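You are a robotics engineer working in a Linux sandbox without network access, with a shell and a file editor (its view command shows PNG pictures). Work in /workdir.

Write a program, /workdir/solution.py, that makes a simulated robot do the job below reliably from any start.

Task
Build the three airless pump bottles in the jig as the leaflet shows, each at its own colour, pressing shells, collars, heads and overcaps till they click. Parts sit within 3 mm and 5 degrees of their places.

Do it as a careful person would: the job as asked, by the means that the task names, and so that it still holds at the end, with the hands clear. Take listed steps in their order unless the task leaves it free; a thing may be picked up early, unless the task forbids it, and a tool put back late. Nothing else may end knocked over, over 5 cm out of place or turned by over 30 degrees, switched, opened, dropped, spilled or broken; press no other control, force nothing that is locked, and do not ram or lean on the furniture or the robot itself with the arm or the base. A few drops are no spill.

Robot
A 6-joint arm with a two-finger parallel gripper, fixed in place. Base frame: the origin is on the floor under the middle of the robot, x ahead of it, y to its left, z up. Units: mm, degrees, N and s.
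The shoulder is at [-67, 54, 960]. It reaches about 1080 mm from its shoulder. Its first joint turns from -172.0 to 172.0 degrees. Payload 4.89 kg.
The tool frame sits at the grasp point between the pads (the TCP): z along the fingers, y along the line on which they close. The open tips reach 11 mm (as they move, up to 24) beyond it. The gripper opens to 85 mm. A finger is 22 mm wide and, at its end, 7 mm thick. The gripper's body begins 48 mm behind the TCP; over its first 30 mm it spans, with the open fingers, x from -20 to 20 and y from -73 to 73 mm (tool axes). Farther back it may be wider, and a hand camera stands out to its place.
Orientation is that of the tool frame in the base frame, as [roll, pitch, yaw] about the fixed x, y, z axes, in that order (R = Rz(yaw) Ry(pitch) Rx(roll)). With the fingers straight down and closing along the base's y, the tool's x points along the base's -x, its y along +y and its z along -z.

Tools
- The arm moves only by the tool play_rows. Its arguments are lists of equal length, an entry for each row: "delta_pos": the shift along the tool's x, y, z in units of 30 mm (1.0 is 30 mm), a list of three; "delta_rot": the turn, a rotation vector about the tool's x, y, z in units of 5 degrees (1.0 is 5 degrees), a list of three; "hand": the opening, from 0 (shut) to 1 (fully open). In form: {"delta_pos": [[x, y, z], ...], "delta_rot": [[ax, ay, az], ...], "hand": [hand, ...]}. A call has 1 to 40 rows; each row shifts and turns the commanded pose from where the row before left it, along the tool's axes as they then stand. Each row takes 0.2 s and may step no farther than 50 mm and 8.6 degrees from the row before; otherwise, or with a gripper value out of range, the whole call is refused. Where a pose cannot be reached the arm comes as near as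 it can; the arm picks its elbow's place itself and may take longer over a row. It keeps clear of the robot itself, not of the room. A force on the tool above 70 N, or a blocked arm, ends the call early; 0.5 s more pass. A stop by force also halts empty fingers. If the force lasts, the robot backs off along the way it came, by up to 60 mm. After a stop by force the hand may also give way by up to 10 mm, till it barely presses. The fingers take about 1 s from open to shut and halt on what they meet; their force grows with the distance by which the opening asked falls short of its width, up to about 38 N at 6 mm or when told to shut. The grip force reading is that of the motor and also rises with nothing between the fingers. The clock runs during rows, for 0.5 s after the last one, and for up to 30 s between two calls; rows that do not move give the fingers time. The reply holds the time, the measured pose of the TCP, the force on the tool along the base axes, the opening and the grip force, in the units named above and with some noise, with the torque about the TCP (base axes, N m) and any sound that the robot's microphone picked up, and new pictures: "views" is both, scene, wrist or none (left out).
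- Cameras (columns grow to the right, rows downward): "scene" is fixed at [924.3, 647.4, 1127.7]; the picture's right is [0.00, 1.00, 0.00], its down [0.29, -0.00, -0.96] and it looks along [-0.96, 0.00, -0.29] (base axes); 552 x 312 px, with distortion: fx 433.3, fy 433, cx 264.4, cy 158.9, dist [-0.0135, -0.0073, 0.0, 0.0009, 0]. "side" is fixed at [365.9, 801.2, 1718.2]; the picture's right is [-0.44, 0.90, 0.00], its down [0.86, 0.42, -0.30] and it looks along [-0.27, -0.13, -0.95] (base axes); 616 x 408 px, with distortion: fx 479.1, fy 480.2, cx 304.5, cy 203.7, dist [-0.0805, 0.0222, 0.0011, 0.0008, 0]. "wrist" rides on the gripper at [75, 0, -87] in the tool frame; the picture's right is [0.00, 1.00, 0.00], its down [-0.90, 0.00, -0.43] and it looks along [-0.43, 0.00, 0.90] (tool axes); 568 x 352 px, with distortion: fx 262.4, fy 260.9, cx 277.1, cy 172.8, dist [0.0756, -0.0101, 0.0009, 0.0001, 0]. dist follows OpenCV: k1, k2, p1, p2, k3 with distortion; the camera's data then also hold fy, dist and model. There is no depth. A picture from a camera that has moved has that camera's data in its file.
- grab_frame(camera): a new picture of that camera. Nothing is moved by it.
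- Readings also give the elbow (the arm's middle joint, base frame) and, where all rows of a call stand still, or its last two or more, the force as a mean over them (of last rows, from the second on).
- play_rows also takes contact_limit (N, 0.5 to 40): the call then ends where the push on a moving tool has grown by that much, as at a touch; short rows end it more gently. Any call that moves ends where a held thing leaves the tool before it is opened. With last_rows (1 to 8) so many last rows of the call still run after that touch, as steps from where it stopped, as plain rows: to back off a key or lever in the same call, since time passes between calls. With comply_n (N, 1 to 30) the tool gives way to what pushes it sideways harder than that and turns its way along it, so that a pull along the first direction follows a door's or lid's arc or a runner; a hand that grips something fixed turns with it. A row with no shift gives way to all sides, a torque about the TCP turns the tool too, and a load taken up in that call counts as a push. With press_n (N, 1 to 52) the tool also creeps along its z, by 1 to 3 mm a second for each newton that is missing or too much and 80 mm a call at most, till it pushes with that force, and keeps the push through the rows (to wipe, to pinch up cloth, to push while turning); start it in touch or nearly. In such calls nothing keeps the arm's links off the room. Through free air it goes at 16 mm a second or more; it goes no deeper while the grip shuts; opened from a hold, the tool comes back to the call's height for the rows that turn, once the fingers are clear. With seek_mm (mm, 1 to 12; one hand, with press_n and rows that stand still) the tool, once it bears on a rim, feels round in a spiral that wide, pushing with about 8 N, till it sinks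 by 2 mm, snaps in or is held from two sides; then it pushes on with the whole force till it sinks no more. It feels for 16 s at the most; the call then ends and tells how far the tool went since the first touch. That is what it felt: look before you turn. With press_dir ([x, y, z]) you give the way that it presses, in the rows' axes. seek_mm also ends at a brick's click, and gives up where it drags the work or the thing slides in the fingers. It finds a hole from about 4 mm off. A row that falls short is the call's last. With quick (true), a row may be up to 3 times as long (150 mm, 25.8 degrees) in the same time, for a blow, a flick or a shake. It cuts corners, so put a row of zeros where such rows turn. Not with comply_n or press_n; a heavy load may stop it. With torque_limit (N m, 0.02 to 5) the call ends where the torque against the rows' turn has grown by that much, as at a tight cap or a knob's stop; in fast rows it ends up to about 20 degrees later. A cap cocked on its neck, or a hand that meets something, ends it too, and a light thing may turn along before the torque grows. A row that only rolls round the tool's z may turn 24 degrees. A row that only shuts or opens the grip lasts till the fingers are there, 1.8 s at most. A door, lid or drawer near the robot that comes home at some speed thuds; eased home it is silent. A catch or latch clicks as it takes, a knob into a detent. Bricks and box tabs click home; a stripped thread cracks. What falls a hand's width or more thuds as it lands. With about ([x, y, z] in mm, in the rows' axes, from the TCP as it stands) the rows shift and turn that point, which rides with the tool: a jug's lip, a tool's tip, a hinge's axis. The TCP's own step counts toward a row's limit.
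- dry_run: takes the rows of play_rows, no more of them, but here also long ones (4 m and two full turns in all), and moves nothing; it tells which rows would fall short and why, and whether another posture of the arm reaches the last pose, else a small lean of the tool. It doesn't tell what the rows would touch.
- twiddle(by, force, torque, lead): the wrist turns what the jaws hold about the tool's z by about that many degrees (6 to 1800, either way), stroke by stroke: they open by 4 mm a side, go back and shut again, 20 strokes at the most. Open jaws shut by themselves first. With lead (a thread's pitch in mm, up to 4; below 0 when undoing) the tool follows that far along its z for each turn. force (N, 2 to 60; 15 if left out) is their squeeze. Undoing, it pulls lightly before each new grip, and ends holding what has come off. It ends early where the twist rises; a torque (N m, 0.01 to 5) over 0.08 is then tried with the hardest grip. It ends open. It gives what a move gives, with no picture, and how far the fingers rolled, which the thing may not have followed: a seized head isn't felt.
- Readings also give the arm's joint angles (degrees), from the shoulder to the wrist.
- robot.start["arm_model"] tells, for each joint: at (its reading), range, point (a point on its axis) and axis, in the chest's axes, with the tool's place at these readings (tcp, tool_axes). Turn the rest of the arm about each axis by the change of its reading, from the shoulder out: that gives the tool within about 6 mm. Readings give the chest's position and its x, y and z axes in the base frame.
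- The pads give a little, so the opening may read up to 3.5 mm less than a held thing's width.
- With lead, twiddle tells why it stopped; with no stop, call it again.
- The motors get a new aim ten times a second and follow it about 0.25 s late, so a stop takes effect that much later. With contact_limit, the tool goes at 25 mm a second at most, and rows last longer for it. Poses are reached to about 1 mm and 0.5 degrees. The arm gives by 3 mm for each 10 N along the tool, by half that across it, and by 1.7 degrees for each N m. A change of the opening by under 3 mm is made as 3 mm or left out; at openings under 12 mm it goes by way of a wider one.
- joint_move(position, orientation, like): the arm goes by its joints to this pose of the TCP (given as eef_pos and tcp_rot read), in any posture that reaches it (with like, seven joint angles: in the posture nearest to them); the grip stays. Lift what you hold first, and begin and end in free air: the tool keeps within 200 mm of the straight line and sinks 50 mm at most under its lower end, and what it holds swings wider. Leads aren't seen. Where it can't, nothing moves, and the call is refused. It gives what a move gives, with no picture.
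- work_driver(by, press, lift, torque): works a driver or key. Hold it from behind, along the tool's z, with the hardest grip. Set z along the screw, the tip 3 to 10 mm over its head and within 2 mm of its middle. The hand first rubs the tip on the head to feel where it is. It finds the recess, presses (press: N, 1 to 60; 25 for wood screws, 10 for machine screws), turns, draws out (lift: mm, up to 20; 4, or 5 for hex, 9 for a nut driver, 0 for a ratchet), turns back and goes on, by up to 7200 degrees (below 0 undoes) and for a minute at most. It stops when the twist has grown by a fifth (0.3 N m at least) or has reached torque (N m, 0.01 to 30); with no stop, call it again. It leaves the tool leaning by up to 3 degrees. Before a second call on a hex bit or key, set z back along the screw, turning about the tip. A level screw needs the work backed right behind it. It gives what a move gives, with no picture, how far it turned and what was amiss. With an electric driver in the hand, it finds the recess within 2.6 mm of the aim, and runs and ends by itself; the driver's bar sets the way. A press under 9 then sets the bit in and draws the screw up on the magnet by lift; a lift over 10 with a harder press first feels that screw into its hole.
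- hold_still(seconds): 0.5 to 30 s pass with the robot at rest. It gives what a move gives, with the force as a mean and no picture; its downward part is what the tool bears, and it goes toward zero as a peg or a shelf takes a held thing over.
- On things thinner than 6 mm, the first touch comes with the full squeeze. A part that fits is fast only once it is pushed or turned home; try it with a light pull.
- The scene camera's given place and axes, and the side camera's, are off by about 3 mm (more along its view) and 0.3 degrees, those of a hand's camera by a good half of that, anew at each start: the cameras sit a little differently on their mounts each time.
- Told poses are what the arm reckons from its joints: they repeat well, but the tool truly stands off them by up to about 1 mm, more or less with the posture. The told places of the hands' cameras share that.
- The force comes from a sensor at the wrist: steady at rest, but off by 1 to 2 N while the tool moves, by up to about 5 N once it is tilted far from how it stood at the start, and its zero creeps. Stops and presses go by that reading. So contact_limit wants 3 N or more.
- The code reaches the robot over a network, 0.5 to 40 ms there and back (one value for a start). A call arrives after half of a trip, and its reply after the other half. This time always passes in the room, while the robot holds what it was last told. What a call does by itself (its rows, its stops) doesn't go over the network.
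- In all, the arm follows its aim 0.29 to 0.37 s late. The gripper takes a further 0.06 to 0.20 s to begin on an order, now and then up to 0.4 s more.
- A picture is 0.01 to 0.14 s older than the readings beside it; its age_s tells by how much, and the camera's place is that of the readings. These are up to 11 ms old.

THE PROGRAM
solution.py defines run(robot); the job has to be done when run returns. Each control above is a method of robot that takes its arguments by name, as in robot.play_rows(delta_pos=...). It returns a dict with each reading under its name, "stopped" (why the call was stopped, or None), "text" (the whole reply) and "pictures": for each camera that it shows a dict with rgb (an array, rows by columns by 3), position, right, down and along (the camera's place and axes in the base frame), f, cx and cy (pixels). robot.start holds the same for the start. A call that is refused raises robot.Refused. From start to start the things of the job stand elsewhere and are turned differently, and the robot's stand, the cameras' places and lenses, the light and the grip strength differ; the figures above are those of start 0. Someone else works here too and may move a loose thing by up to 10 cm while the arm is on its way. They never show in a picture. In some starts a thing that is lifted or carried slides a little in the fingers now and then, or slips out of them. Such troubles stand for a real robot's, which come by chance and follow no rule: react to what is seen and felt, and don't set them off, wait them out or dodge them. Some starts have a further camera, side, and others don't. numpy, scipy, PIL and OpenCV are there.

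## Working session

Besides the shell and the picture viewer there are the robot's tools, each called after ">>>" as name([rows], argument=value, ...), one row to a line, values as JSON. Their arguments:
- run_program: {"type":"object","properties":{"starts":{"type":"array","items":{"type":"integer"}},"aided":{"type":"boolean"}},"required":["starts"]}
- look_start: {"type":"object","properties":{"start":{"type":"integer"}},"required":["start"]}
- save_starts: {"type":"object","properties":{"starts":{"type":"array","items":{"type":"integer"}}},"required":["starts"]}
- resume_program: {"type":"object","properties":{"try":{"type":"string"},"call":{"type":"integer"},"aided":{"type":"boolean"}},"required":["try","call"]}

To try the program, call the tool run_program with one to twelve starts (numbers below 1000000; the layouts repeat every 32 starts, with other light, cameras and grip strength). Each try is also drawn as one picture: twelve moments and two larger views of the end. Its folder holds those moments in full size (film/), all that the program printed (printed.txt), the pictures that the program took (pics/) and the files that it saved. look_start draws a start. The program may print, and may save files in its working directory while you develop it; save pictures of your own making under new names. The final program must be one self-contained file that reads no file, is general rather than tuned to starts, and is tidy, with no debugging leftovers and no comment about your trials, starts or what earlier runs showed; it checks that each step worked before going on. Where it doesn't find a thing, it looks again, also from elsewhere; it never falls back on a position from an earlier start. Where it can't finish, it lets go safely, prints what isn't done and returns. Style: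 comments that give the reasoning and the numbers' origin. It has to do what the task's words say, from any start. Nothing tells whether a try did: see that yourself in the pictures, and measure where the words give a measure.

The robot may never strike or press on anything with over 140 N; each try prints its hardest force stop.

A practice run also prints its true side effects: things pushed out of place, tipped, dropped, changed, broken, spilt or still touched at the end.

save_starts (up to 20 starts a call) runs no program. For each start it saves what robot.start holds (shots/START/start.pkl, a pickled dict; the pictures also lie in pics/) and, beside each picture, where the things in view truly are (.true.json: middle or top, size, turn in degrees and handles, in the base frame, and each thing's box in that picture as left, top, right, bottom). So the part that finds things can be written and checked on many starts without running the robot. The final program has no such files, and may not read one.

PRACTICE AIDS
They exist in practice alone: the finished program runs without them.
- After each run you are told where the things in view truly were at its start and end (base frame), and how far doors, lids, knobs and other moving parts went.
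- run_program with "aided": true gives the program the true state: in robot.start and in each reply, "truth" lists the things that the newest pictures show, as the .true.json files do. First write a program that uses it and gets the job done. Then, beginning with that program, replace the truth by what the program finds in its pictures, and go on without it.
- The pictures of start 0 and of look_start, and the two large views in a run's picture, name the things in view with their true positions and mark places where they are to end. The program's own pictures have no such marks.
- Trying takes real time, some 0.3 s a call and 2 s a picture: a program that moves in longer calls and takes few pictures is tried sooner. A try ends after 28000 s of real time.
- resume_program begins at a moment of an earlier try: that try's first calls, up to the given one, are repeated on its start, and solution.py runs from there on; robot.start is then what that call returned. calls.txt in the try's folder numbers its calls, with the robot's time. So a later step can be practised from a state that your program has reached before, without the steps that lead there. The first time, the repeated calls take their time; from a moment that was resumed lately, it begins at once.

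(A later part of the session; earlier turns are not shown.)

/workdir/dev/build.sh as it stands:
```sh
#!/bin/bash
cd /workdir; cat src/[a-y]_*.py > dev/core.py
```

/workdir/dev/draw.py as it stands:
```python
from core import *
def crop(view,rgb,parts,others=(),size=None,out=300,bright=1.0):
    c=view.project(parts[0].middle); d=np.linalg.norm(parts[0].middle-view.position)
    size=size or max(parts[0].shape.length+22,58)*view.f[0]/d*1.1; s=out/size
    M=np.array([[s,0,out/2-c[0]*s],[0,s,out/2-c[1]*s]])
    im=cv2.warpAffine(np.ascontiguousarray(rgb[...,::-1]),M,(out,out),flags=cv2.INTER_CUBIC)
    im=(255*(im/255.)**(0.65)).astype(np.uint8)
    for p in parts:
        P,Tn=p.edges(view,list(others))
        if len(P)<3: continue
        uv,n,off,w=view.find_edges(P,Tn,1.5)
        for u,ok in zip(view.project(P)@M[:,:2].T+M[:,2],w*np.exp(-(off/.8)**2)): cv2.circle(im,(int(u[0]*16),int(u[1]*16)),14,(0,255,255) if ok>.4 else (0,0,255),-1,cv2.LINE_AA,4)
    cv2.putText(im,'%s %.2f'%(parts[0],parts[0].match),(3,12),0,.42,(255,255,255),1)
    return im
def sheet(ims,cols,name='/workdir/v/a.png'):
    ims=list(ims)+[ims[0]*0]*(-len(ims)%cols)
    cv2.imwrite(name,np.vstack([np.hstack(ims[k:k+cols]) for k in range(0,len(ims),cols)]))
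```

```bash
cd /workdir && cat src/c_parts.py src/c_room.py
```

```text
# --------------------------------------------------------------------------
# The parts
# --------------------------------------------------------------------------

SHELL_LENGTH = {"pink": 52.0, "teal": 64.0, "purple": 84.0}
NOZZLE_RADIUS, NOZZLE_HEIGHT = 13.3, 13.2      # the middle of a head's white nozzle


class Shape:
    """drums: the cylinders of a part (radius, bottom, top, in the bottle's colour or else white);
    rims: the circles (radius, height) that show as edges;
    seat: the height of its base over the pocket's floor in the finished bottle."""

    def __init__(self, drums, rims, seat):
        self.drums, self.rims, self.seat = drums, rims, seat
        self.radius, self.length = drums[0][0], drums[-1][2]
        self.barrel = max(top for radius, _, top, _ in drums if radius == self.radius)
        painted = [z for _, *ends, paint in drums if paint for z in ends]
        self.painted_middle = (min(painted) + max(painted)) / 2


def shapes_of(colour):
    """The parts' forms as measured in close pictures, and the bottle's after each step."""
    n = SHELL_LENGTH[colour]
    shapes = {
        "foot": Shape([(18, 0, 16, 1), (14, 16, 22, 1)],
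                      [(17.7, 0.8), (17.8, 16), (13.7, 16.3), (13.7, 21.5)], 0),
        "shell": Shape([(18, 0, n - 8, 1), (16, n - 8, n, 1)],
                       [(17.9, 0.1), (14.8, 0), (18, n - 8), (16.2, n - 7.8), (15.6, n), (14.5, n)], 16),
        "refill": Shape([(13.5, 0, n - 21, 0), (13.5, n - 21, n - 12, 1), (13.5, n - 12, n - 6, 0), (7, n - 6, n + 4, 0)],
                        [(13.5, 1.2), (13.5, n - 21), (13.5, n - 12), (13.5, n - 7.5), (6.6, n + 4), (4.3, n + 4)], 22),
        "collar": Shape([(18, 0, 22, 1), (15.7, 22, 28, 1), (3, 28, 38, 0)],
                        [(17.9, 0.5), (16.3, 0), (17.8, 21.7), (15.5, 22), (15.4, 27.6), (3, 28.5), (2.8, 38)], n + 8),
        "head": Shape([(12, 0, 16, 1)], [(11.9, 0.4), (3.5, 0), (11.4, 16)], n + 40),
        "overcap": Shape([(18, 0, 31, 1)], [(17.9, 0.4), (16.2, 0), (17.5, 30.8)], n + 30),
    }
    drums, rims = [], []
    for kind in STEPS:
        part = shapes[kind]
        drums = drums + [(r, low + part.seat, top + part.seat, paint) for r, low, top, paint in part.drums
                         if r > 14 or top + part.seat > n + 16 or kind == "foot"]
        rims = rims + [(r, z + part.seat) for r, z in part.rims if z > 0]
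        shapes["built " + kind] = Shape(drums, rims, 0)
    return shapes


SHAPES = {(kind, colour): shape for colour in COLOURS for kind, shape in shapes_of(colour).items()}


def engagement(kind, colour):
    """How far a part goes down from where it first meets the rim of what takes it."""
    return {"foot": POCKET_DEPTH, "refill": SHELL_LENGTH[colour] - 6, "collar": 8.0}.get(kind, 6.0)


class Part:
    """A part in a pose: the middle of its base, its axis towards its top and,
    for a head that has shown it, the direction of its nozzle."""

    def __init__(self, kind, colour, base, axis, nozzle=None):
        self.kind, self.colour, self.key, self.shape = kind, colour, (kind, colour), SHAPES[kind, colour]
        self.base, self.axis, self.nozzle = np.array(base, float), unit(axis), nozzle
        self.match = 0.0

    def __str__(self):
        return "%s %s" % (self.colour, self.kind)

    def at(self, height):
        return self.base + height * self.axis

    @property
    def middle(self):
        return self.at((self.shape.barrel + self.shape.length) / 4)

    @property
    def top(self):
        return self.at(self.shape.length)

    @property
    def lowest(self):
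        rim = np.sqrt(max(1 - self.axis[2] ** 2, 0))
        return min(self.at(z)[2] - radius * rim for radius, *ends, _ in self.shape.drums for z in ends)

    @property
    def frame(self):
        if self.nozzle is None:
            return frame(self.axis)
        return np.column_stack([self.nozzle, np.cross(self.axis, self.nozzle), self.axis])

    def carried(self, p, R):
        """The same part, its pose taken as one in the frame (p, R)."""
        return Part(*self.key, p + R @ self.base, R @ self.axis, None if self.nozzle is None else R @ self.nozzle)

    def relative_to(self, p, R):
        return self.carried(-p @ R, R.T)

    def moved(self, shift, spin=(0, 0, 0)):
        """The same part shifted, and turned about its middle."""
        R = turn(spin)
        return self.carried(self.middle + shift - R @ self.middle, R)

    def balls(self):
        """Its surface as points, in the form that clearance takes."""
        points = np.vstack([ring(radius, z, 12)[0] for radius, low, top, _ in self.shape.drums
                            for z in np.linspace(low, top, 2 + int((top - low) / 12))])
        return np.c_[points @ frame(self.axis).T + self.base, np.zeros(len(points))]

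    def solids(self, margin=3.0):
        R = frame(self.axis)
        return [Solid(self.base, R, (-r, -r, low), (r, r, top), margin, True) for r, low, top, _ in self.shape.drums]

    def outline(self, view, grow):
        return view.outline([solid.corners() for solid in self.solids()], grow)

    def edges(self, view, others):
        """Points and tangents of its rims and flanks that the view shows."""
        R = frame(self.axis)
        eye = (view.position - self.base) @ R
        spacing = np.linalg.norm(eye) / view.f[0] * 2.5
        lines = [ring(radius, z, int(2 * np.pi * radius / spacing) + 1) for radius, z in self.shape.rims]
        for radius, low, top, _ in self.shape.drums:
            if np.hypot(*eye[:2]) > radius:
                spread = np.degrees(np.arccos(radius / np.hypot(*eye[:2])))
                heights = np.arange(low + 1, top - 0.9, spacing / np.hypot(*unit(eye)[:2]))
                for side in (-spread, spread):
                    flank = radius * heading(azimuth_of(eye) + side) + heights[:, None] * UP
                    lines.append((flank, np.tile(UP, (len(heights), 1))))
        points, tangents = np.vstack([l[0] for l in lines]) @ R.T + self.base, np.vstack([l[1] for l in lines]) @ R.T
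        shown = view.frames(points)
        sight, size = unit(self.middle - view.position), np.hypot(self.shape.length, 2 * self.shape.radius) / 2
        for solid in self.solids() + view.fingers + others:
            to_solid = solid.middle - view.position
            if to_solid @ to_solid - (to_solid @ sight) ** 2 < (size + np.linalg.norm(solid.half)) ** 2:
                shown &= ~solid.hides(points, view.position)
        return points[shown], tangents[shown]


def fit_edges(part, views, others, shift_sd, spin_sd, reaches=(4, 3, 2, 1.5, 1.5)):
    """Fits the part's edges to the views.  shift_sd and spin_sd (3 x 3) have as columns the
    ways in which its pose may be off, and by how much.  Sets match, the share of edges met."""
    start, x, R = part, np.zeros(6), np.eye(3)
    ways = np.block([[shift_sd, np.zeros((3, 3))], [np.zeros((3, 3)), spin_sd]])
    for count, reach in enumerate(reaches):
        if count % 3 == 0:
            edges = [(view, (points - part.middle) @ R, tangents @ R) for view in views
                     for points, tangents in [part.edges(view, others)] if len(points) >= 8]
        rows, offs, weights = [], [], []
        for view, spokes, tangents in edges:
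            spokes = spokes @ R.T
            _, normal, off, weight = view.find_edges(part.middle + spokes, tangents @ R.T, reach)
            uv = view.project(part.middle + spokes + 0.1 * np.eye(4, 3)[:, None])
            by_shift = ((uv[:3] - uv[3]) * normal).sum(2).T / 0.1
            rows.append(np.c_[by_shift, np.radians(np.cross(spokes, by_shift))] @ ways)
            offs.append(off)
            weights.append(weight)
        if not rows:
            return start.moved(np.zeros(3))
        rows, off, weight, step = np.vstack(rows), np.concatenate(offs), np.concatenate(weights), np.zeros(6)
        for _ in range(4):
            # Cauchy weights; neighbouring points err alike, so each counts as good to 1.5 px.
            trust = weight / (1 + ((off - rows @ step) / (0.3 * reach)) ** 2) / 1.5 ** 2
            step = np.linalg.solve(rows.T @ (rows * trust[:, None]) + np.eye(6), rows.T @ (trust * off) - x)
        x += step
        shift, spin = np.split(ways @ x, 2)
        part, R = start.moved(shift, spin), turn(spin)
    part.match = np.mean(weight * np.exp(-((off - rows @ step) / 0.8) ** 2))
    return part


def find_nozzle(head, view, others, facing):
    """The direction of the white spot on the head's wall, or None where none stands out.
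    It is sought up to facing degrees from the camera's side."""
    R, azimuths = frame(head.axis), np.arange(360.0)
    grey, red, blue = np.moveaxis(view.shades * np.float32([1, 1 / 1.5, 1 / 1.5]), 2, 0)
    least, most = np.minimum(0, np.minimum(red, blue)), np.maximum(0, np.maximum(red, blue))
    whiteness = grey - (red + blue) / 3 + 2 * least - most
    spokes = heading(azimuths) @ R.T
    points = head.at(NOZZLE_HEIGHT) + (NOZZLE_RADIUS + np.array([-0.6, 0, 0.6]))[:, None, None] * spokes
    profile = sample(whiteness, view.project(points)).mean(0)
    shown = view.sees(points[2])
    shown &= np.abs(wrap(azimuths - azimuth_of((view.position - head.base) @ R))) <= facing
    for solid in head.solids() + others:
        shown &= ~solid.hides(points[2], view.position)
    # The nozzle takes up 18 degrees, so the background is read 18 degrees to either side.
    excess = np.where(shown, profile - np.maximum(np.roll(profile, 18), np.roll(profile, -18)), 0)
    peak = ndimage.uniform_filter1d(excess, 7, mode="wrap").argmax()
    if excess[peak] < 18:
        return None
    window = (peak + np.arange(-18, 19)) % 360
    above = np.maximum(profile[window] - (profile[peak] - excess[peak] / 2), 0)
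    return unit(above @ spokes[window])


class Glimpse:
    """The rays, of all views, that pass near a spot, and how much of one colour each shows."""

    def __init__(self, views, evidence, spot, radius):
        eyes, rays, values = [], [], []
        for view, (colour, known) in zip(views, evidence):
            distance = np.linalg.norm(spot - view.position)
            if distance < 600:
                across = grid(*[np.arange(-radius, radius + 1, 3.0)] * 2)
                points = spot + across[np.hypot(*across.T) < radius] @ frame(spot - view.position)[:, :2].T
                uv = view.project(points)
                use = sample(known, uv) > 0.5
                eyes.append(np.tile(view.position, (use.sum(), 1)))
                rays.append(unit(points[use] - view.position))
                values.append(sample(colour, uv)[use])
        self.spot = spot
        self.eyes, self.rays = np.float32(np.vstack(eyes) - spot), np.float32(np.vstack(rays))
        self.values = np.concatenate(values)

    def render(self, part, blur):
        """How much of each ray the part's coloured drums would cover.  Seen along a ray, a
        drum is an ellipse drawn along a line; nearer drums are laid over farther ones."""
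        axis, cos = np.float32(part.axis), self.rays @ np.float32(part.axis)
        sin = np.sqrt(np.maximum(1 - cos * cos, 1e-6))
        to_eye = self.eyes - np.float32(part.base - self.spot)
        beside = to_eye - self.rays * (to_eye * self.rays).sum(1, keepdims=True)
        along = beside @ axis / sin
        across2 = np.maximum((beside * beside).sum(1) - along * along, 0)
        squash2 = np.maximum(cos * cos, 0.01)
        from_top, from_base, open_ = 0.0, 0.0, 1.0
        for radius, low, top, paint in part.shape.drums:
            beyond2 = np.maximum(np.abs(along - (low + top) / 2 * sin) - (top - low) / 2 * sin, 0) ** 2 / squash2
            size = np.sqrt(across2 + beyond2) + 1e-3
            cover = np.clip(0.5 - (size - radius) * size / np.sqrt(across2 + beyond2 / squash2 + 1e-6) / blur, 0, 1)
            from_top = from_top * (1 - cover) + paint * cover
            from_base, open_ = from_base + paint * cover * open_, open_ * (1 - cover)
        return np.where(cos < 0, from_top, from_base)

    def fit(self, part, blurs):
        """Slides a resting part, and turns a lying one, till it covers the colour best.  Gives it
        with its gain: the rays of that colour that it accounts for, less those it wrongly claims."""
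        ways = np.diag([1, 1, 0, 0, 0, 3.0])[[0, 1] if part.axis[2] else [0, 1, 5]]
        for blur in blurs:
            drawn = self.render(part, blur)
            slopes = np.stack([self.render(part.moved(way[:3], way[3:]), blur) - drawn for way in ways], 1)
            step = np.linalg.solve(slopes.T @ slopes + 0.05 * np.eye(len(ways)), slopes.T @ (self.values - drawn))
            part = part.moved(*np.split(np.clip(step, -12, 12) @ ways, 2))
        drawn = self.render(part, 2.5)
        return part, drawn @ (2 * self.values - drawn)

# --------------------------------------------------------------------------
# The table and what stands on it
# --------------------------------------------------------------------------

LEAFLET_WIDTH, LEAFLET_HEIGHT, LEAFLET_LEAN = 420.0, 300.0, 29.0       # an A3 card on a prop


def seen_at(views, images, points):
    """For each view: its image's values at the points, and whether it sees them."""
    uv = [view.project(np.float32(points)) for view in views]
    return (np.array([sample(image, at) for image, at in zip(images, uv)]),
            np.array([sample(view.clear, at) for view, at in zip(views, uv)]) > 0.99)


def find_mat(jig, views):
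    """The dark mat lies square with the jig and ends where the bright table begins."""
    xs, ys = np.arange(-600, 601, 4.0), np.arange(-400, 301, 4.0)
    light, seen = seen_at(views, [view.light for view in views], jig.to_base(grid(xs, ys, [-JIG_HEIGHT])))
    darkest = np.where(seen, light, 255).min(0) * seen.any(0)
    level = np.where(seen.any(0), (light * seen).sum(0) / np.maximum(seen.sum(0), 1), darkest).reshape(len(xs), len(ys))
    ends = []
    for places, rows in ((xs, level[:, (ys > -180) & (ys < 20)]), (ys, level[np.abs(xs) < 240].T)):
        profile = np.percentile(rows, 30, axis=1)
        bright = profile > 1.45 * np.median(profile[np.abs(places + 70) < 100])
        ends.append((np.max(places[bright & (places < 0)], initial=places[0]),
                     np.min(places[bright & (places > 0)], initial=places[-1])))
    (x0, x1), (y0, y1) = ends
    return Solid(jig.origin, jig.R, (x0, y0, -JIG_HEIGHT - 30), (x1, y1, -JIG_HEIGHT), 1.0)


def find_leaflet(jig, views):
    """The leaning plane behind the jig on which all views agree about the print: what is
    darker than the white round it.  Its solid takes in the prop behind it."""
    images = []
    for view in views:
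        paper = cv2.morphologyEx(view.light, cv2.MORPH_CLOSE, np.ones((21, 21)))
        images.append(cv2.GaussianBlur((1 - view.light / (paper + 1)) * (paper > 0.6 * np.percentile(paper, 95)), (0, 0), 1.2))
    us, vs = np.arange(-340, 341, 5.0), np.arange(20, LEAFLET_HEIGHT, 5.0)
    sheet = grid(us, [0], vs)

    def plane(x):
        return (jig.to_base([0, x[0], -JIG_HEIGHT - MAT_THICKNESS]),
                jig.R @ turn([0, 0, x[1]]) @ turn([-LEAFLET_LEAN, 0, 0]))

    def agreement(x):
        origin, R = plane(x)
        ink, seen = seen_at(views, images, sheet @ R.T + origin)
        count = seen.sum(0)
        mean = (ink * seen).sum(0) / np.maximum(count, 1)
        spread = np.sqrt((((ink - mean) * seen) ** 2).sum(0) / np.maximum(count - 1, 1))
        return np.clip(mean - 2 * spread, 0, 0.2) * (count >= 2) * np.minimum(count, 4) / 4

    x = max(grid(np.arange(84, 240, 12), np.arange(-20, 21, 5)), key=lambda x: agreement(x).sum())
    for step in (0.5, 0.25):
        x = max(x + grid([-12, 0, 12], [-5, 0, 5]) * step, key=lambda x: agreement(x).sum())
    drawn = sheet[agreement(x) > 0.08, 0]
    if len(drawn) < 100:
        return None
    # The print ends within 35 mm of the card's sides; what was not seen of it may lie on either side.
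    left, right = np.percentile(drawn, [1, 99]) + [-35, 35]
    return Solid(*plane(x), (min(left, right - LEAFLET_WIDTH), 0, 0),
                 (max(right, left + LEAFLET_WIDTH), 140, LEAFLET_HEIGHT + 10), 10.0)


class Heap:
    """Something shapeless, like a cloth, as the points of a 12 mm grid that it fills."""
    margin = 9.0

    def __init__(self, points):
        self.points, self.tree, self.top = points, cKDTree(points), points[:, 2].max()
        self.middle, self.half = (points.max(0) + points.min(0)) / 2, np.ptp(points, axis=0) / 2

    def corners(self):
        return self.points

    def distance(self, points):
        return self.tree.query(points)[0]

    def hides(self, points, eye):
        return np.zeros(len(points), bool)


def find_heaps(jig, views):
    """Whatever has a bottle's colour from all sides and is far bigger than any part.
    A crumpled cloth is lower than 70 mm; what seems higher is only what it hides."""
    axes = np.arange(-750, 751, 12.0), np.arange(-300, 451, 12.0), np.arange(-22, 40, 12.0)
    points, heaps = jig.to_base(grid(*axes)), []
    values, seen = seen_at(views, [np.dstack([view.colour[name] for name in COLOURS]) for view in views], points)
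    for colour in np.moveaxis(values, 2, 0):
        filled = (seen.sum(0) >= 2) & ((colour * seen).sum(0) > 0.8 * seen.sum(0))
        labels, _ = ndimage.label(filled.reshape([len(axis) for axis in axes]))
        # The largest part fills 50 of the grid's cells.
        for label in np.flatnonzero(np.bincount(labels.ravel()) > 200)[1:]:
            heaps.append(Heap(points[labels.ravel() == label]))
    return heaps


class Room:
    """All that is known of the table: the fixed things, the loose parts by kind and colour,
    and the bottles by colour, as far as they are built."""

    def __init__(self, jig):
        self.jig, self.loose, self.bottles = jig, {}, {}
        self.table_z = jig.mat_z - MAT_THICKNESS
        # Until it has been seen, the arm keeps off all that could stand there.
        self.mat = Solid(jig.origin, jig.R, (-900, -400, -100), (900, 600, 80), 5.0)
        self.clutter = [Solid(jig.origin, jig.R @ turn([-20, 0, 0]), (-900, 90, -100), (900, 600, 330), 5.0)]
        self.backdrop = []

    def measure(self, views):
        self.mat, self.clutter = find_mat(self.jig, views), [find_leaflet(self.jig, views) or self.clutter[0]]
        self.clutter += find_heaps(self.jig, views)
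        self.backdrop = [points[points[:, 2] > self.table_z - 1] for points in (thing.corners() for thing in self.clutter)]

    def solids(self, without=(), working_on=None):
        """working_on: the colour of a bottle that the fingers have to come close to."""
        jig = self.jig
        fixed = [Solid(jig.origin, jig.R, (-900, -400, -100), (900, 600, self.table_z - jig.origin[2]), 1.0),
                 Solid(jig.origin, jig.R, (JIG_X[0], JIG_Y[0], -JIG_HEIGHT), (JIG_X[1], JIG_Y[1], 0), 1.0), self.mat]
        margins = [(part, 3.0) for part in self.loose.values()]
        margins += [(bottle, 0.6 if colour == working_on else 3.0) for colour, bottle in self.bottles.items()]
        return fixed + self.clutter + [solid for part, margin in margins if part.key not in without
                                       for solid in part.solids(margin)]

    def seat(self, kind, colour):
        """The part where it is to end, on its bottle as that stands."""
        floor = self.bottles[colour].base if colour in self.bottles else self.jig.pocket(colour)
        nozzle = -self.jig.R[:, 1] if kind == "head" else None
        return Part(kind, colour, floor + SHAPES[kind, colour].seat * UP, UP, nozzle)

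    def on_bottle(self, part):
        """Whether the part is in or on its place, so that a straight push can take it home."""
        off = part.base - self.seat(*part.key).base
        return np.hypot(*off[:2]) < 4 and -5 < off[2] < engagement(*part.key) + 3 and angle(part.axis, UP) < 10

    def free_spots(self, part):
        """A few places on the mat, in easy reach, with room all round and near the part."""
        spots = self.jig.to_base(grid(np.arange(-420, 421, 20), np.arange(-240, 101, 20), [-JIG_HEIGHT]))
        others = [solid for solid in self.solids(without=[part.key]) if solid.top > self.mat.top + 1]
        room = np.min([solid.distance(spots + 10 * UP) for solid in others], axis=0)
        inside = (self.mat.half - np.abs((spots - self.mat.middle) @ self.mat.R))[:, :2].min(1)
        costs = (np.linalg.norm(spots - part.middle, axis=1) + 12 * np.maximum(95 - room, 0) + 20 * np.maximum(70 - inside, 0)
                 + 5 * np.maximum(np.abs(np.linalg.norm((spots - HUB)[:, :2], axis=1) - 660) - 170, 0))
        chosen = []
        for spot in spots[np.argsort(costs)][((room > 50) & (inside > 45))[np.argsort(costs)]]:
            if len(chosen) < 3 and all(np.linalg.norm(spot - other) > 70 for other in chosen):
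                chosen.append(spot)
        return chosen

    def floor(self, spot):
        """The height of what a part there would rest on."""
        x, y, _ = self.jig.to_local(spot)
        if JIG_X[0] < x < JIG_X[1] and JIG_Y[0] < y < JIG_Y[1]:
            in_pocket = min(np.hypot(x - at, y) for at in POCKET_X.values()) < 8
            return self.jig.origin[2] - POCKET_DEPTH * in_pocket
        return self.jig.mat_z if self.mat.distance(np.array([[*spot[:2], self.mat.top - 1]]))[0] < 0 else self.table_z

    def rested(self, part):
        return part.moved(UP * (self.floor(part.middle) - part.lowest))

    def evidence(self, view, colour, parts):
        """One colour in a view, and where it tells anything: not where a known thing accounts
        for it, nor where another colour may stand in front."""
        shown = view.colour[colour]
        other = sum(view.colour.values()) - shown > 0.3
        spoken_for = view.outline([self.jig.label(colour)] + self.backdrop, grow=4)
        for part in itertools.chain(self.bottles.values(), parts):
            if part.colour == colour:
                spoken_for |= part.outline(view, grow=3)
        known = view.clear * ~other * ~(spoken_for & (shown > 0.05))
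        return shown * known, known

    def stray_colour(self, view, spot):
        """The area (square mm) of colour within 90 mm of the spot that no known thing accounts for."""
        near = view.outline([spot + np.vstack([ring(90, z, 16)[0] for z in (-10, 30)])])
        stray = sum(self.evidence(view, colour, self.loose.values())[0] for colour in COLOURS) > 0.6
        stray = cv2.morphologyEx(np.uint8(stray & near), cv2.MORPH_OPEN, np.ones((3, 3)))
        return stray.sum() * (np.linalg.norm(spot - view.position) / view.f[0]) ** 2

    def refine(self, part, views):
        """The pose near this one that fits the views' edges best.  A part is taken to rest flat,
        and a standing one to be upright, unless another pose fits clearly better."""
        views = sorted((view for view in views if view.sees(part.middle[None])[0]),
                       key=lambda view: np.linalg.norm(view.position - part.middle))[:7]
        others = self.solids(without=[part.key])[1:]
        if self.on_bottle(part) and part.kind in STEPS:
            return fit_edges(part, views, others, np.diag([2, 2, 0.8]), np.eye(3) * 1.5)

        def worth(fit):
            return fit.match - 0.1 * (fit.axis[2] < -0.5)

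        lies, pivot = abs(part.axis[2]) < 0.5, part.shape.painted_middle
        axis = unit(part.axis * [1, 1, 0]) if lies else UP
        ways = (1, -1) if lies or part.kind not in ("refill", "collar") else (1,)
        starts = [self.rested(Part(*part.key, part.at(pivot) - way * pivot * axis, way * axis)) for way in ways]
        resting = others, np.diag([3, 3, 0.7]), np.diag([0.5, 0.5, 8])
        fits = [fit_edges(start, views, *resting) for start in starts]
        if lies and 0.2 < max(map(worth, fits)) < 0.55:
            fits += [fit_edges(start.moved(slide * axis), views, *resting) for start in starts for slide in (-7, 7)]
        best = max(fits, key=worth)
        # On the edge of the mat or the jig, or on another part, it may lean.
        around = best.middle + ring(best.shape.length / 2 if lies else best.shape.radius, 0, 8)[0]
        if 0.2 < best.match < 0.45 or len({self.floor(spot) for spot in around}) > 1:
            free = others, np.eye(3) * 3, np.eye(3) * 6
            flat, leans = (best, np.outer([-12, 12], np.cross(UP, best.axis))) if lies else (fits[0], ring(20, 0, 6)[0])
            starts = [fit_edges(start, views[:4], *free, (4, 3, 2))
                      for start in [part] + [flat.moved(np.zeros(3), lean) for lean in leans]]
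            leaning = fit_edges(max(starts, key=worth), views, *free)
            if worth(leaning) > worth(best) + 0.06:
                return leaning
        return best

    def search(self, views, colour, kinds):
        """Finds these kinds of one colour, the other loose parts being where they are known to be.
        The spot where most views show the colour is taken first; every kind is tried there in
        every posture, and what the best of them covers is struck out.  In the end the kinds are
        dealt out to the spots, one to each."""
        places = self.jig.to_base(grid(np.arange(-600, 601, 8.0), np.arange(-320, 361, 8.0), np.arange(-16, 60, 14.0)))
        open_ = np.all([thing.distance(places) > 8 for thing in self.clutter], axis=0)
        spots, struck = [], list(self.loose.values())
        for _ in range(len(kinds) + 4):
            evidence = [self.evidence(view, colour, struck) for view in views]
            blurred, seen = seen_at(views, [cv2.GaussianBlur(np.dstack(pair), (0, 0), 6) for pair in evidence], places)
            # The root lets a refill's thin band count nearly as much as a whole part.
            near = np.abs(blurred[..., 0]) ** 0.25
            say = seen * np.where((near > 0.3) | (blurred[..., 1] > 0.95), 1, 0.3)
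            votes = (near * say).sum(0) / np.maximum(say.sum(0) + 1, 3.5) * open_
            if votes.max() < 0.22:
                break
            spot = places[votes.argmax()]
            open_ &= np.linalg.norm(places - spot, axis=1) > 22
            tried = self.try_kinds(views, evidence, colour, kinds, spot)
            best, merit = max(tried, key=lambda entry: entry[1])
            if merit > 0:
                spots.append(tried)
                struck.append(best)
        merits = np.array([[merit for _, merit in tried] for tried in spots]).reshape(-1, len(kinds))
        for row, column in zip(*linear_sum_assignment(np.sqrt(merits), maximize=True)):
            if merits[row, column] > 0:
                self.loose[kinds[column], colour] = spots[row][column][0]

    def try_kinds(self, views, evidence, colour, kinds, spot):
        """For each kind: its best pose near the spot, and its merit by colour and by edges."""
        glimpse, tried = Glimpse(views, evidence, spot, 52), []
        for kind in kinds:
            starts = [Part(kind, colour, spot - SHAPES[kind, colour].painted_middle * axis, axis)
                      for axis in [UP, *heading(np.arange(0, 180, 45.0))]]
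            standing, *lying = [glimpse.fit(self.rested(part), (16, 10, 6)) for part in starts]
            rough = standing, max(lying, key=lambda entry: entry[1])
            tried.append([glimpse.fit(self.rested(part), (5, 3, 3)) for part, _ in rough])
        most = max(gain for poses in tried for _, gain in poses)
        results = []
        for poses in tried:
            fits = [(self.refine(part, views), gain) for part, gain in poses if gain > max(0.7 * most, 8)]
            merits = [(part, gain * part.match * (part.match > 0.3)) for part, gain in fits]
            results.append(max(merits, key=lambda entry: entry[1], default=(None, 0.0)))
        return results
```

```bash
cd /workdir && cat src/d_arm.py src/e_grips.py; cat dev/ed.py dev/rl.py
```

```text
# --------------------------------------------------------------------------
# Room for the arm
# --------------------------------------------------------------------------

@functools.lru_cache(maxsize=None)
def hand_balls(opening):
    """The hand as balls (x, y, z, radius) in the tool frame; the fingers as points."""
    balls = []
    for (low, high), spacing in zip(finger_boxes(opening), (5, 8, 10, 12) * 2):
        points = grid(*[np.linspace(a, b, int(np.ceil(abs(b - a) / spacing)) + 1) for a, b in zip(low, high)])
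        points = points[(np.isclose(points, low) | np.isclose(points, high)).any(1)]
        balls.append(np.c_[points, np.zeros(len(points))])
    body = [(0, 0, -88, 40), (0, 0, -115, 42), (0, 0, -145, 44), (0, 0, -175, 46), (0, 0, -205, 46)]
    camera = [(*CAMERA_AT, 24), (58, 0, -105, 18), (42, 0, -120, 20), (-46, 0, -101, 28)]
    return np.vstack(balls + [body, camera])


def clearance(poses, balls, solids, spare=0.0, slack=0.0):
    """The least distance of hand and arm from the solids in these poses, less spare, in
    units of each solid's margin: 1 will do, and more than 3 is no better than 3."""
    points, radii = [], []
    for p, R in poses:
        q = joints_for(p, R, slack)
        if q is None:
            return -np.inf
        # The joints' housings lie within 68 mm of the arm's corners, the links within 55.
        corners = arm_at(q)[2]
        links = np.linspace(corners[:-1], corners[1:], 8)[1:-1].reshape(-1, 3)
        points += [balls[:, :3] @ R.T + p, corners, links]
        radii += [balls[:, 3], np.full(len(corners), 68.0), np.full(len(links), 55.0)]
    points, radii = np.vstack(points), np.concatenate(radii) + spare
    least = 3.0
    for solid in solids:
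        reach = radii + 3 * solid.margin
        near = points[:, 2] - reach < solid.top
        near[near] = np.linalg.norm(points[near] - solid.middle, axis=1) < reach[near] + np.linalg.norm(solid.half)
        if near.any():
            least = min(least, (solid.distance(points[near]) - radii[near]).min() / solid.margin)
    return least


def straight(start, end, step):
    """Poses along a straight line, at most step mm and 8 degrees (a row's limit) apart."""
    (p0, R0), (p1, R1) = start, end
    spin = turn_between(R0, R1)
    count = int(np.ceil(max(np.linalg.norm(p1 - p0) / step, np.linalg.norm(spin) / 8, 1e-6)))
    return [(p0 + (p1 - p0) * k / count, turn(spin * k / count) @ R0) for k in range(1, count + 1)]


def by_joints(q0, q1, step, swing):
    """Poses turned as by an even motion of the joints, which never winds the wrist up.  The TCP
    goes straight with swing 0, and on that motion's own arc with swing 1."""
    ends = arm_at(q0)[0], arm_at(q1)[0]

    def pose(share):
        p, R, _ = arm_at(q0 + share * (q1 - q0))
        return swing * p + (1 - swing) * (ends[0] + share * (ends[1] - ends[0])), R

    poses = [pose(share) for share in np.linspace(0, 1, 9)]
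    count = int(np.ceil(8 * max(max(np.linalg.norm(b[0] - a[0]) / step, np.linalg.norm(turn_between(a[1], b[1])) / 7.5)
                                for a, b in zip(poses, poses[1:])) - 1e-3))
    return [pose(share) for share in np.linspace(0, 1, count + 1)[1:]]


def raised(pose, balls, level):
    """Joints that hold the hand's lowest point at that level, drawn in if it is out of reach."""
    p, R = pose
    p = p + UP * max(0.0, level - p[2] - (balls[:, :3] @ R[2] - balls[:, 3]).min())
    for pull in range(0, 300, 10):
        q = joints_for(p - pull * heading(azimuth_of(p - HUB)), R)
        if q is not None:
            return q
    return None


def route(start, end, balls, solids, level):
    """Rows of a clear way up, across at that level or higher, and down; or None."""
    first, last = joints_for(*start, slack=6.0), joints_for(*end)
    if first is None or last is None:
        return None
    for swing, height in itertools.product((0, 1), level + np.arange(0, 330, 30)):
        stops = [first, raised(start, balls, height), raised(end, balls, height), last]
        if any(q is None for q in stops):
            continue
        legs = list(zip(stops, stops[1:]))
        up, across, down = (by_joints(a, b, 15, swing) for a, b in legs)
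        # The way up may begin closer to something than its margin, but must not get worse.
        if (clearance(across or [arm_at(stops[1])[:2]], balls, solids, spare=10) >= 1
                and clearance(down + [end], balls, solids) >= 1
                and (not up or clearance(up, balls, solids, slack=6.0) >= min(1, clearance([start], balls, solids, slack=6.0)))):
            # The arm lags and cuts corners, so it rests for a row at each.
            rows = [by_joints(a, b, 42, swing) for a, b in legs]
            return [pose for leg in rows if leg for pose in leg + leg[-1:]] + [end]
    return None


# --------------------------------------------------------------------------
# The arm
# --------------------------------------------------------------------------

class Arm:
    """Moves the tool to poses in the base frame; rows are steps from the pose last asked."""

    def __init__(self, robot):
        self.robot, self.clicks = robot, 0
        self.read(robot.start)
        self.aim, self.opening = self.pose, FULL_OPENING
        self.held = None            # the part in the fingers, in the tool frame

    def read(self, reply):
        self.reply = reply
        self.p = np.array(reply["eef_pos"], float)
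        self.R = Rotation.from_euler("xyz", reply["tcp_rot"], degrees=True).as_matrix()
        self.pose, self.width = (self.p, self.R), reply["width"]
        self.force = np.array(reply["ft_force"], float)
        self.clicks += "snap" in reply["text"]

    def play(self, poses, **options):
        for first in range(0, len(poses), 40):
            shifts, turns = [], []
            for p, R in poses[first:first + 40]:
                before = self.aim[1]
                shifts.append(((p - self.aim[0]) @ before / 30).tolist())
                turns.append((turn_between(before, R) @ before / 5).tolist())
                self.aim = (p, R)
            hand = [float(self.opening / FULL_OPENING)] * len(shifts)
            try:
                self.read(self.robot.play_rows(delta_pos=shifts, delta_rot=turns, hand=hand, **options))
                stopped = self.reply["stopped"]
            except self.robot.Refused as refusal:
                stopped = refusal
            if self.held and self.width < self.held.shape.radius:
                self.held, stopped = None, "the %s slipped out" % self.held
            if stopped:
                self.aim = self.pose
                raise Trouble(str(stopped))

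    def line(self, p, R=None, step=30.0, rest=0, **options):
        end = (np.asarray(p, float), self.aim[1] if R is None else R)
        self.play(straight(self.aim, end, step) + [end] * rest, **options)

    def follow(self, rows):
        """A way through free air.  The arm keeps to about 1 mm, so a larger difference at
        its end is an error in the reckoning of the pose last asked."""
        self.play(rows)
        if np.linalg.norm(self.p - self.aim[0]) > 2.5 or np.linalg.norm(turn_between(self.R, self.aim[1])) > 1:
            self.aim = self.pose
            self.line(*rows[-1], rest=1)

    def settle(self, p, within=0.4):
        """The joints stick by up to 0.8 mm; asks for a little more till the TCP is there."""
        for _ in range(4):
            if np.linalg.norm(p - self.p) < within:
                break
            self.line(self.aim[0] + 0.8 * (p - self.p))

    def set_opening(self, opening):
        """The fingers need 0.6 s at the most to begin, and 1 s for their whole way."""
        rows = 2 + int(abs(opening - self.width) / FULL_OPENING * 5)
        self.opening = opening
        self.play([self.aim] * rows)

    def picture(self):
        """The picture may be 0.14 s old and the arm 0.37 s late: it rests first."""
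        self.play([self.aim], views="wrist")
        return View(self.reply["pictures"]["wrist"], (self.p, self.R, self.width))


def viewpoints(target, wish, distance, near):
    """Poses that show the target to the wrist camera from about the wished side, the best
    first; of equal ones, those near the given joint angles.  The target lies 8 degrees
    above the picture's middle, clear of the fingers."""
    found = []
    for azimuth, incline in grid(np.arange(0, 360, 15), np.arange(-20, 61, 10)):
        back = heading(azimuth) * np.sin(np.radians(incline)) + UP * np.cos(np.radians(incline))
        R = tool_down(azimuth, angle(CAMERA_ALONG, UP) - 8 - incline)
        p = target + distance * back - R @ CAMERA_AT
        q = joints_for(p, R)
        if q is not None:
            found.append((angle(back, wish) + 0.08 * np.abs(q - near).max(), (p, R)))
    return [pose for _, pose in sorted(found, key=lambda entry: entry[0])]

# --------------------------------------------------------------------------
# Grips
# --------------------------------------------------------------------------

HOVER = 65.0            # from this far above a grip the camera sees the part between the fingers
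PEEK = 40.0             # with this gap it sees a bottle's top past the held part
# The fingers would meet the jig's top or the shell's rim, so these two are let go above their seats.
LET_GO_ABOVE = {"foot": 3.5, "refill": 28.0}
Hold = collections.namedtuple("Hold", "part lean azimuths cost")        # its part is in the tool frame
Stance = collections.namedtuple("Stance", "cost part pose opening")
Move = collections.namedtuple("Move", "held pick put")


def holds(part, aims_nozzle):
    """The ways to hold a part by its barrel.  The tool leans from the part's axis, so one that
    lies can be stood up; a point of the axis lies a few mm behind the fingertips."""
    shape, tip = part.shape, tip_reach(2 * part.shape.radius)
    # The pads miss a nozzle that is within 45 degrees of the tool's x, either way.
    sides = grid([0, 180], np.arange(-36, 37, 12)).sum(1)
    azimuths = sides[:, None] if aims_nozzle else [sides if part.nozzle is not None else np.arange(0, 360, 15)]
    leans = [0] + [way * lean for lean in (8, 15, 25, 35, 45, 55, 65, 75, 90, 105, 120, 135) for way in (1, -1)]
    stations = [at for at in shape.barrel - np.array([0, 3, 6, 10, 15, 22, 36, 50, 64]) if at > 0]
    for lean, station, depth in itertools.product(leans, stations, (8, 4)):
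        axis = np.array([np.sin(np.radians(lean)), 0, -np.cos(np.radians(lean))])
        held = Part(*part.key, (tip - depth) * UP - station * axis, axis)
        x, _, z = held.at(np.arange(0.5, shape.barrel)[:, None]).T
        touching = np.sum((np.abs(x) < 11) & (z < tip) & (z > tip - 38))
        x, _, z, _ = held.balls().T
        if touching >= 6 and not np.any((z < -42) & (np.abs(x) < 30)) and (lean or depth == 8):
            # A long line of contact keeps the part from turning between the pads.
            for choice in azimuths:
                yield Hold(held, lean, choice, 12 / min(touching, 20) + (8 - depth) / 8)


def backed(pose, distance):
    """The pose that far up, in the plane of the pads."""
    p, R = pose
    return p + distance * unit(UP - R[:, 1] * R[2, 1]), R


def pose_for(held, goal, R):
    """The pose, turned as little from R as may be, that puts the held part at the goal."""
    axis = R @ held.axis
    R = turn(unit(np.cross(axis, goal.axis)) * angle(axis, goal.axis)) @ R
    if held.nozzle is not None and goal.nozzle is not None:
        R = turn(-azimuth_of(R @ held.nozzle @ goal.frame) * goal.axis) @ R
    return goal.base - R @ held.base, R


def grip_clearance(pose, part, opening, solids):
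    """Clearance of the hand as it holds the part there, and as it comes or leaves open."""
    way = [backed(pose, distance) for distance in (0, 12, 25, 45, HOVER)]
    least = clearance([pose], hand_balls(2 * part.shape.radius), solids)
    return least if least < 1 else min(least, clearance(way, hand_balls(opening), solids))


def awkwardness(pose, rise, near):
    """What speaks against a pose that is to be reached from rise mm above, where the arm is
    most stretched; near are the joint angles that it comes from."""
    p, R = backed(pose, rise + 5)
    q = joints_for(p, R)
    if q is None:
        return np.inf
    return (angle(R[:, 2], -UP) / 40) ** 2 + (R[2, 1] / 0.25) ** 2 + np.abs(q - near).max() / 500 + max(30 - q[2], 0) / 25


def stances(hold, part, near):
    """The poses that hold the part that way, the least awkward first."""
    Rs = part.frame @ Rotation.from_euler("z", hold.azimuths, degrees=True).as_matrix() @ tool_down(0, hold.lean)
    # The pads stay nearly upright, and the fingers within 68 degrees of straight down.
    poses = [(part.base - R @ hold.part.base, R) for R in Rs[(np.abs(Rs[:, 2, 1]) < 0.45) & (Rs[:, 2, 2] < -0.37)]]
    rise = max(HOVER, engagement(*part.key) - LET_GO_ABOVE.get(part.kind, 0) + PEEK)
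    found = [Stance(awkwardness(pose, rise, near), part, pose, None) for pose in poses]
    return sorted((stance for stance in found if stance.cost < np.inf), key=lambda stance: stance.cost)


def clearest(candidates, solids, below):
    """The best of the stances once their clearance counts too, if it costs less than below."""
    best = None
    for stance, gap in itertools.product(candidates, (8.0, 4.5)):
        cost, opening = stance.cost + (8 - gap) / 5, 2 * (stance.part.shape.radius + gap)
        if cost < below:
            room = grip_clearance(stance.pose, stance.part, opening, solids)
            cost += 0.4 * (3 - room) ** 2
            if room >= 1 and cost < below:
                best, below = stance._replace(cost=cost, opening=opening), cost
    return best


def plan_move(part, goal, solids, near):
    """The best hold, with the stances that take the part where it is and leave it at the
    goal; or None.  Holds are tried by their least possible cost, till none can do better."""
    options = []
    for hold in holds(part, aims_nozzle=goal.nozzle is not None):
        picks = stances(hold, part, near)
        puts = stances(hold, goal, near) if picks else []
        if puts:
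            options.append((hold.cost + picks[0].cost + puts[0].cost, hold, picks, puts))
    best, below = None, np.inf
    for least, hold, picks, puts in sorted(options, key=lambda option: option[0]):
        if least < below:
            pick = clearest(picks, solids, below - hold.cost - puts[0].cost)
            put = pick and clearest(puts, solids, below - hold.cost - pick.cost)
            if put:
                best, below = Move(hold.part, pick, put), hold.cost + pick.cost + put.cost - 0.05
    return best


def plan_fitting(room, part, near):
    """The move that takes the part straight to its bottle, or None."""
    goal = room.seat(*part.key).moved(UP * LET_GO_ABOVE.get(part.kind, 0))
    if part.nozzle is None:
        goal.nozzle = None
    return plan_move(part, goal, room.solids([part.key], part.colour), near)


def rests(room, part):
    """Poses for the part on free spots: standing, or else lying with its top more or less
    towards the robot, from where a leaning hand can take it."""
    spots = room.free_spots(part)
    places = [(spot, UP) for spot in spots]
    places += [(spot, heading(azimuth_of(HUB - spot) + off)) for spot in spots for off in (0, 60, -60)]
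    return [room.rested(Part(*part.key, spot - part.shape.length / 2 * axis, axis)) for spot, axis in places]


def plan_parking(room, part, near):
    """The move to a free spot from which the part can be fitted, or None."""
    for goal in rests(room, part):
        move = plan_move(part, goal, room.solids([part.key]), near)
        if move and plan_fitting(room, goal, near):
            return move
    return None


def plan_putting_down(room, held, pose, near):
    """The stance that leaves a part on a free spot, however it is held; or None."""
    hold = Hold(held, np.degrees(np.arctan2(held.axis[0], -held.axis[2])), np.arange(0, 360, 15), 0.0)
    puts = (clearest(stances(hold, goal, near), room.solids(), np.inf) for goal in rests(room, held.carried(*pose)))
    return next(filter(None, puts), None)


def plan_touch(spot, opening, solids, near):
    """The pose in which the fingertips touch a level face at the spot: upright if that
    is in reach, else leaning, with their lowest edge on it."""
    poses = [(spot - R @ [-11 * np.sign(lean), 0, tip_reach(opening)], R)
             for azimuth, lean in grid(np.arange(0, 360, 15), [0, 8, -8, 15, -15, 25, -25]) for R in [tool_down(azimuth, lean)]]
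    for pose in sorted(poses, key=lambda pose: awkwardness(pose, HOVER, near) + 0.5 * (pose[1][2, 0] != 0)):
        if clearance([backed(pose, distance) for distance in (3, 20, 40, HOVER)], hand_balls(opening), solids) >= 1.5:
            return pose
    raise Trouble("no room to press")
def sub(p,*pairs):
    p='/workdir/src/'+p; s=open(p).read()
    for a,b in pairs:
        assert a in s,(p,a)
        s=s.replace(a,b)
    open(p,'w').write(s)
def cut(p,a,b,new):
    p='/workdir/src/'+p; s=open(p).read(); i=s.index(a); j=s.index(b,i) if b else len(s)
    open(p,'w').write(s[:i]+new+s[j:])
"""replay helpers for whole runs"""
from data import *
from draw import *
class Run:
    def __init__(s,d):
        s.d=d=d if d.startswith('/') else '/workdir/runs/'+d
        s.log=pickle.load(open(d+'/log.pkl','rb')); s.state=pickle.load(open(d+'/state.pkl','rb'))
        s.keys=[k for k in s.state if isinstance(k,tuple)]; s.off=0
    def job(s,n,tag=None):
        k=max((k for k in s.keys if k[0]<=n and tag in (None,k[1])),key=lambda k:k[0]); return pickle.loads(s.state[k])[0]
    def rgb(s,n): return cv2.imread(sorted(glob.glob(s.d+'/pics/*_wrist.png'),key=lambda f:int(f.split('/')[-1][:-10]))[s.shots().index(n-s.off)])[...,::-1]
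    def view(s,n):
        o=dict(s.log[n-s.off]); o['pictures']={'wrist':dict(o['pictures']['wrist'],rgb=s.rgb(n))}
        v=view_of(o); v.correct(s.job(max(n,60))['mount']); return v
    def truth(s,n): return {key_of(t['name']):t for t in s.log[n-s.off].get('truth',[])}
    def shots(s): return [n for n,o in enumerate(s.log) if 'wrist' in o['pictures']]
```

```bash
cd /workdir && bash dev/build.sh
```

```text
(no output)
```

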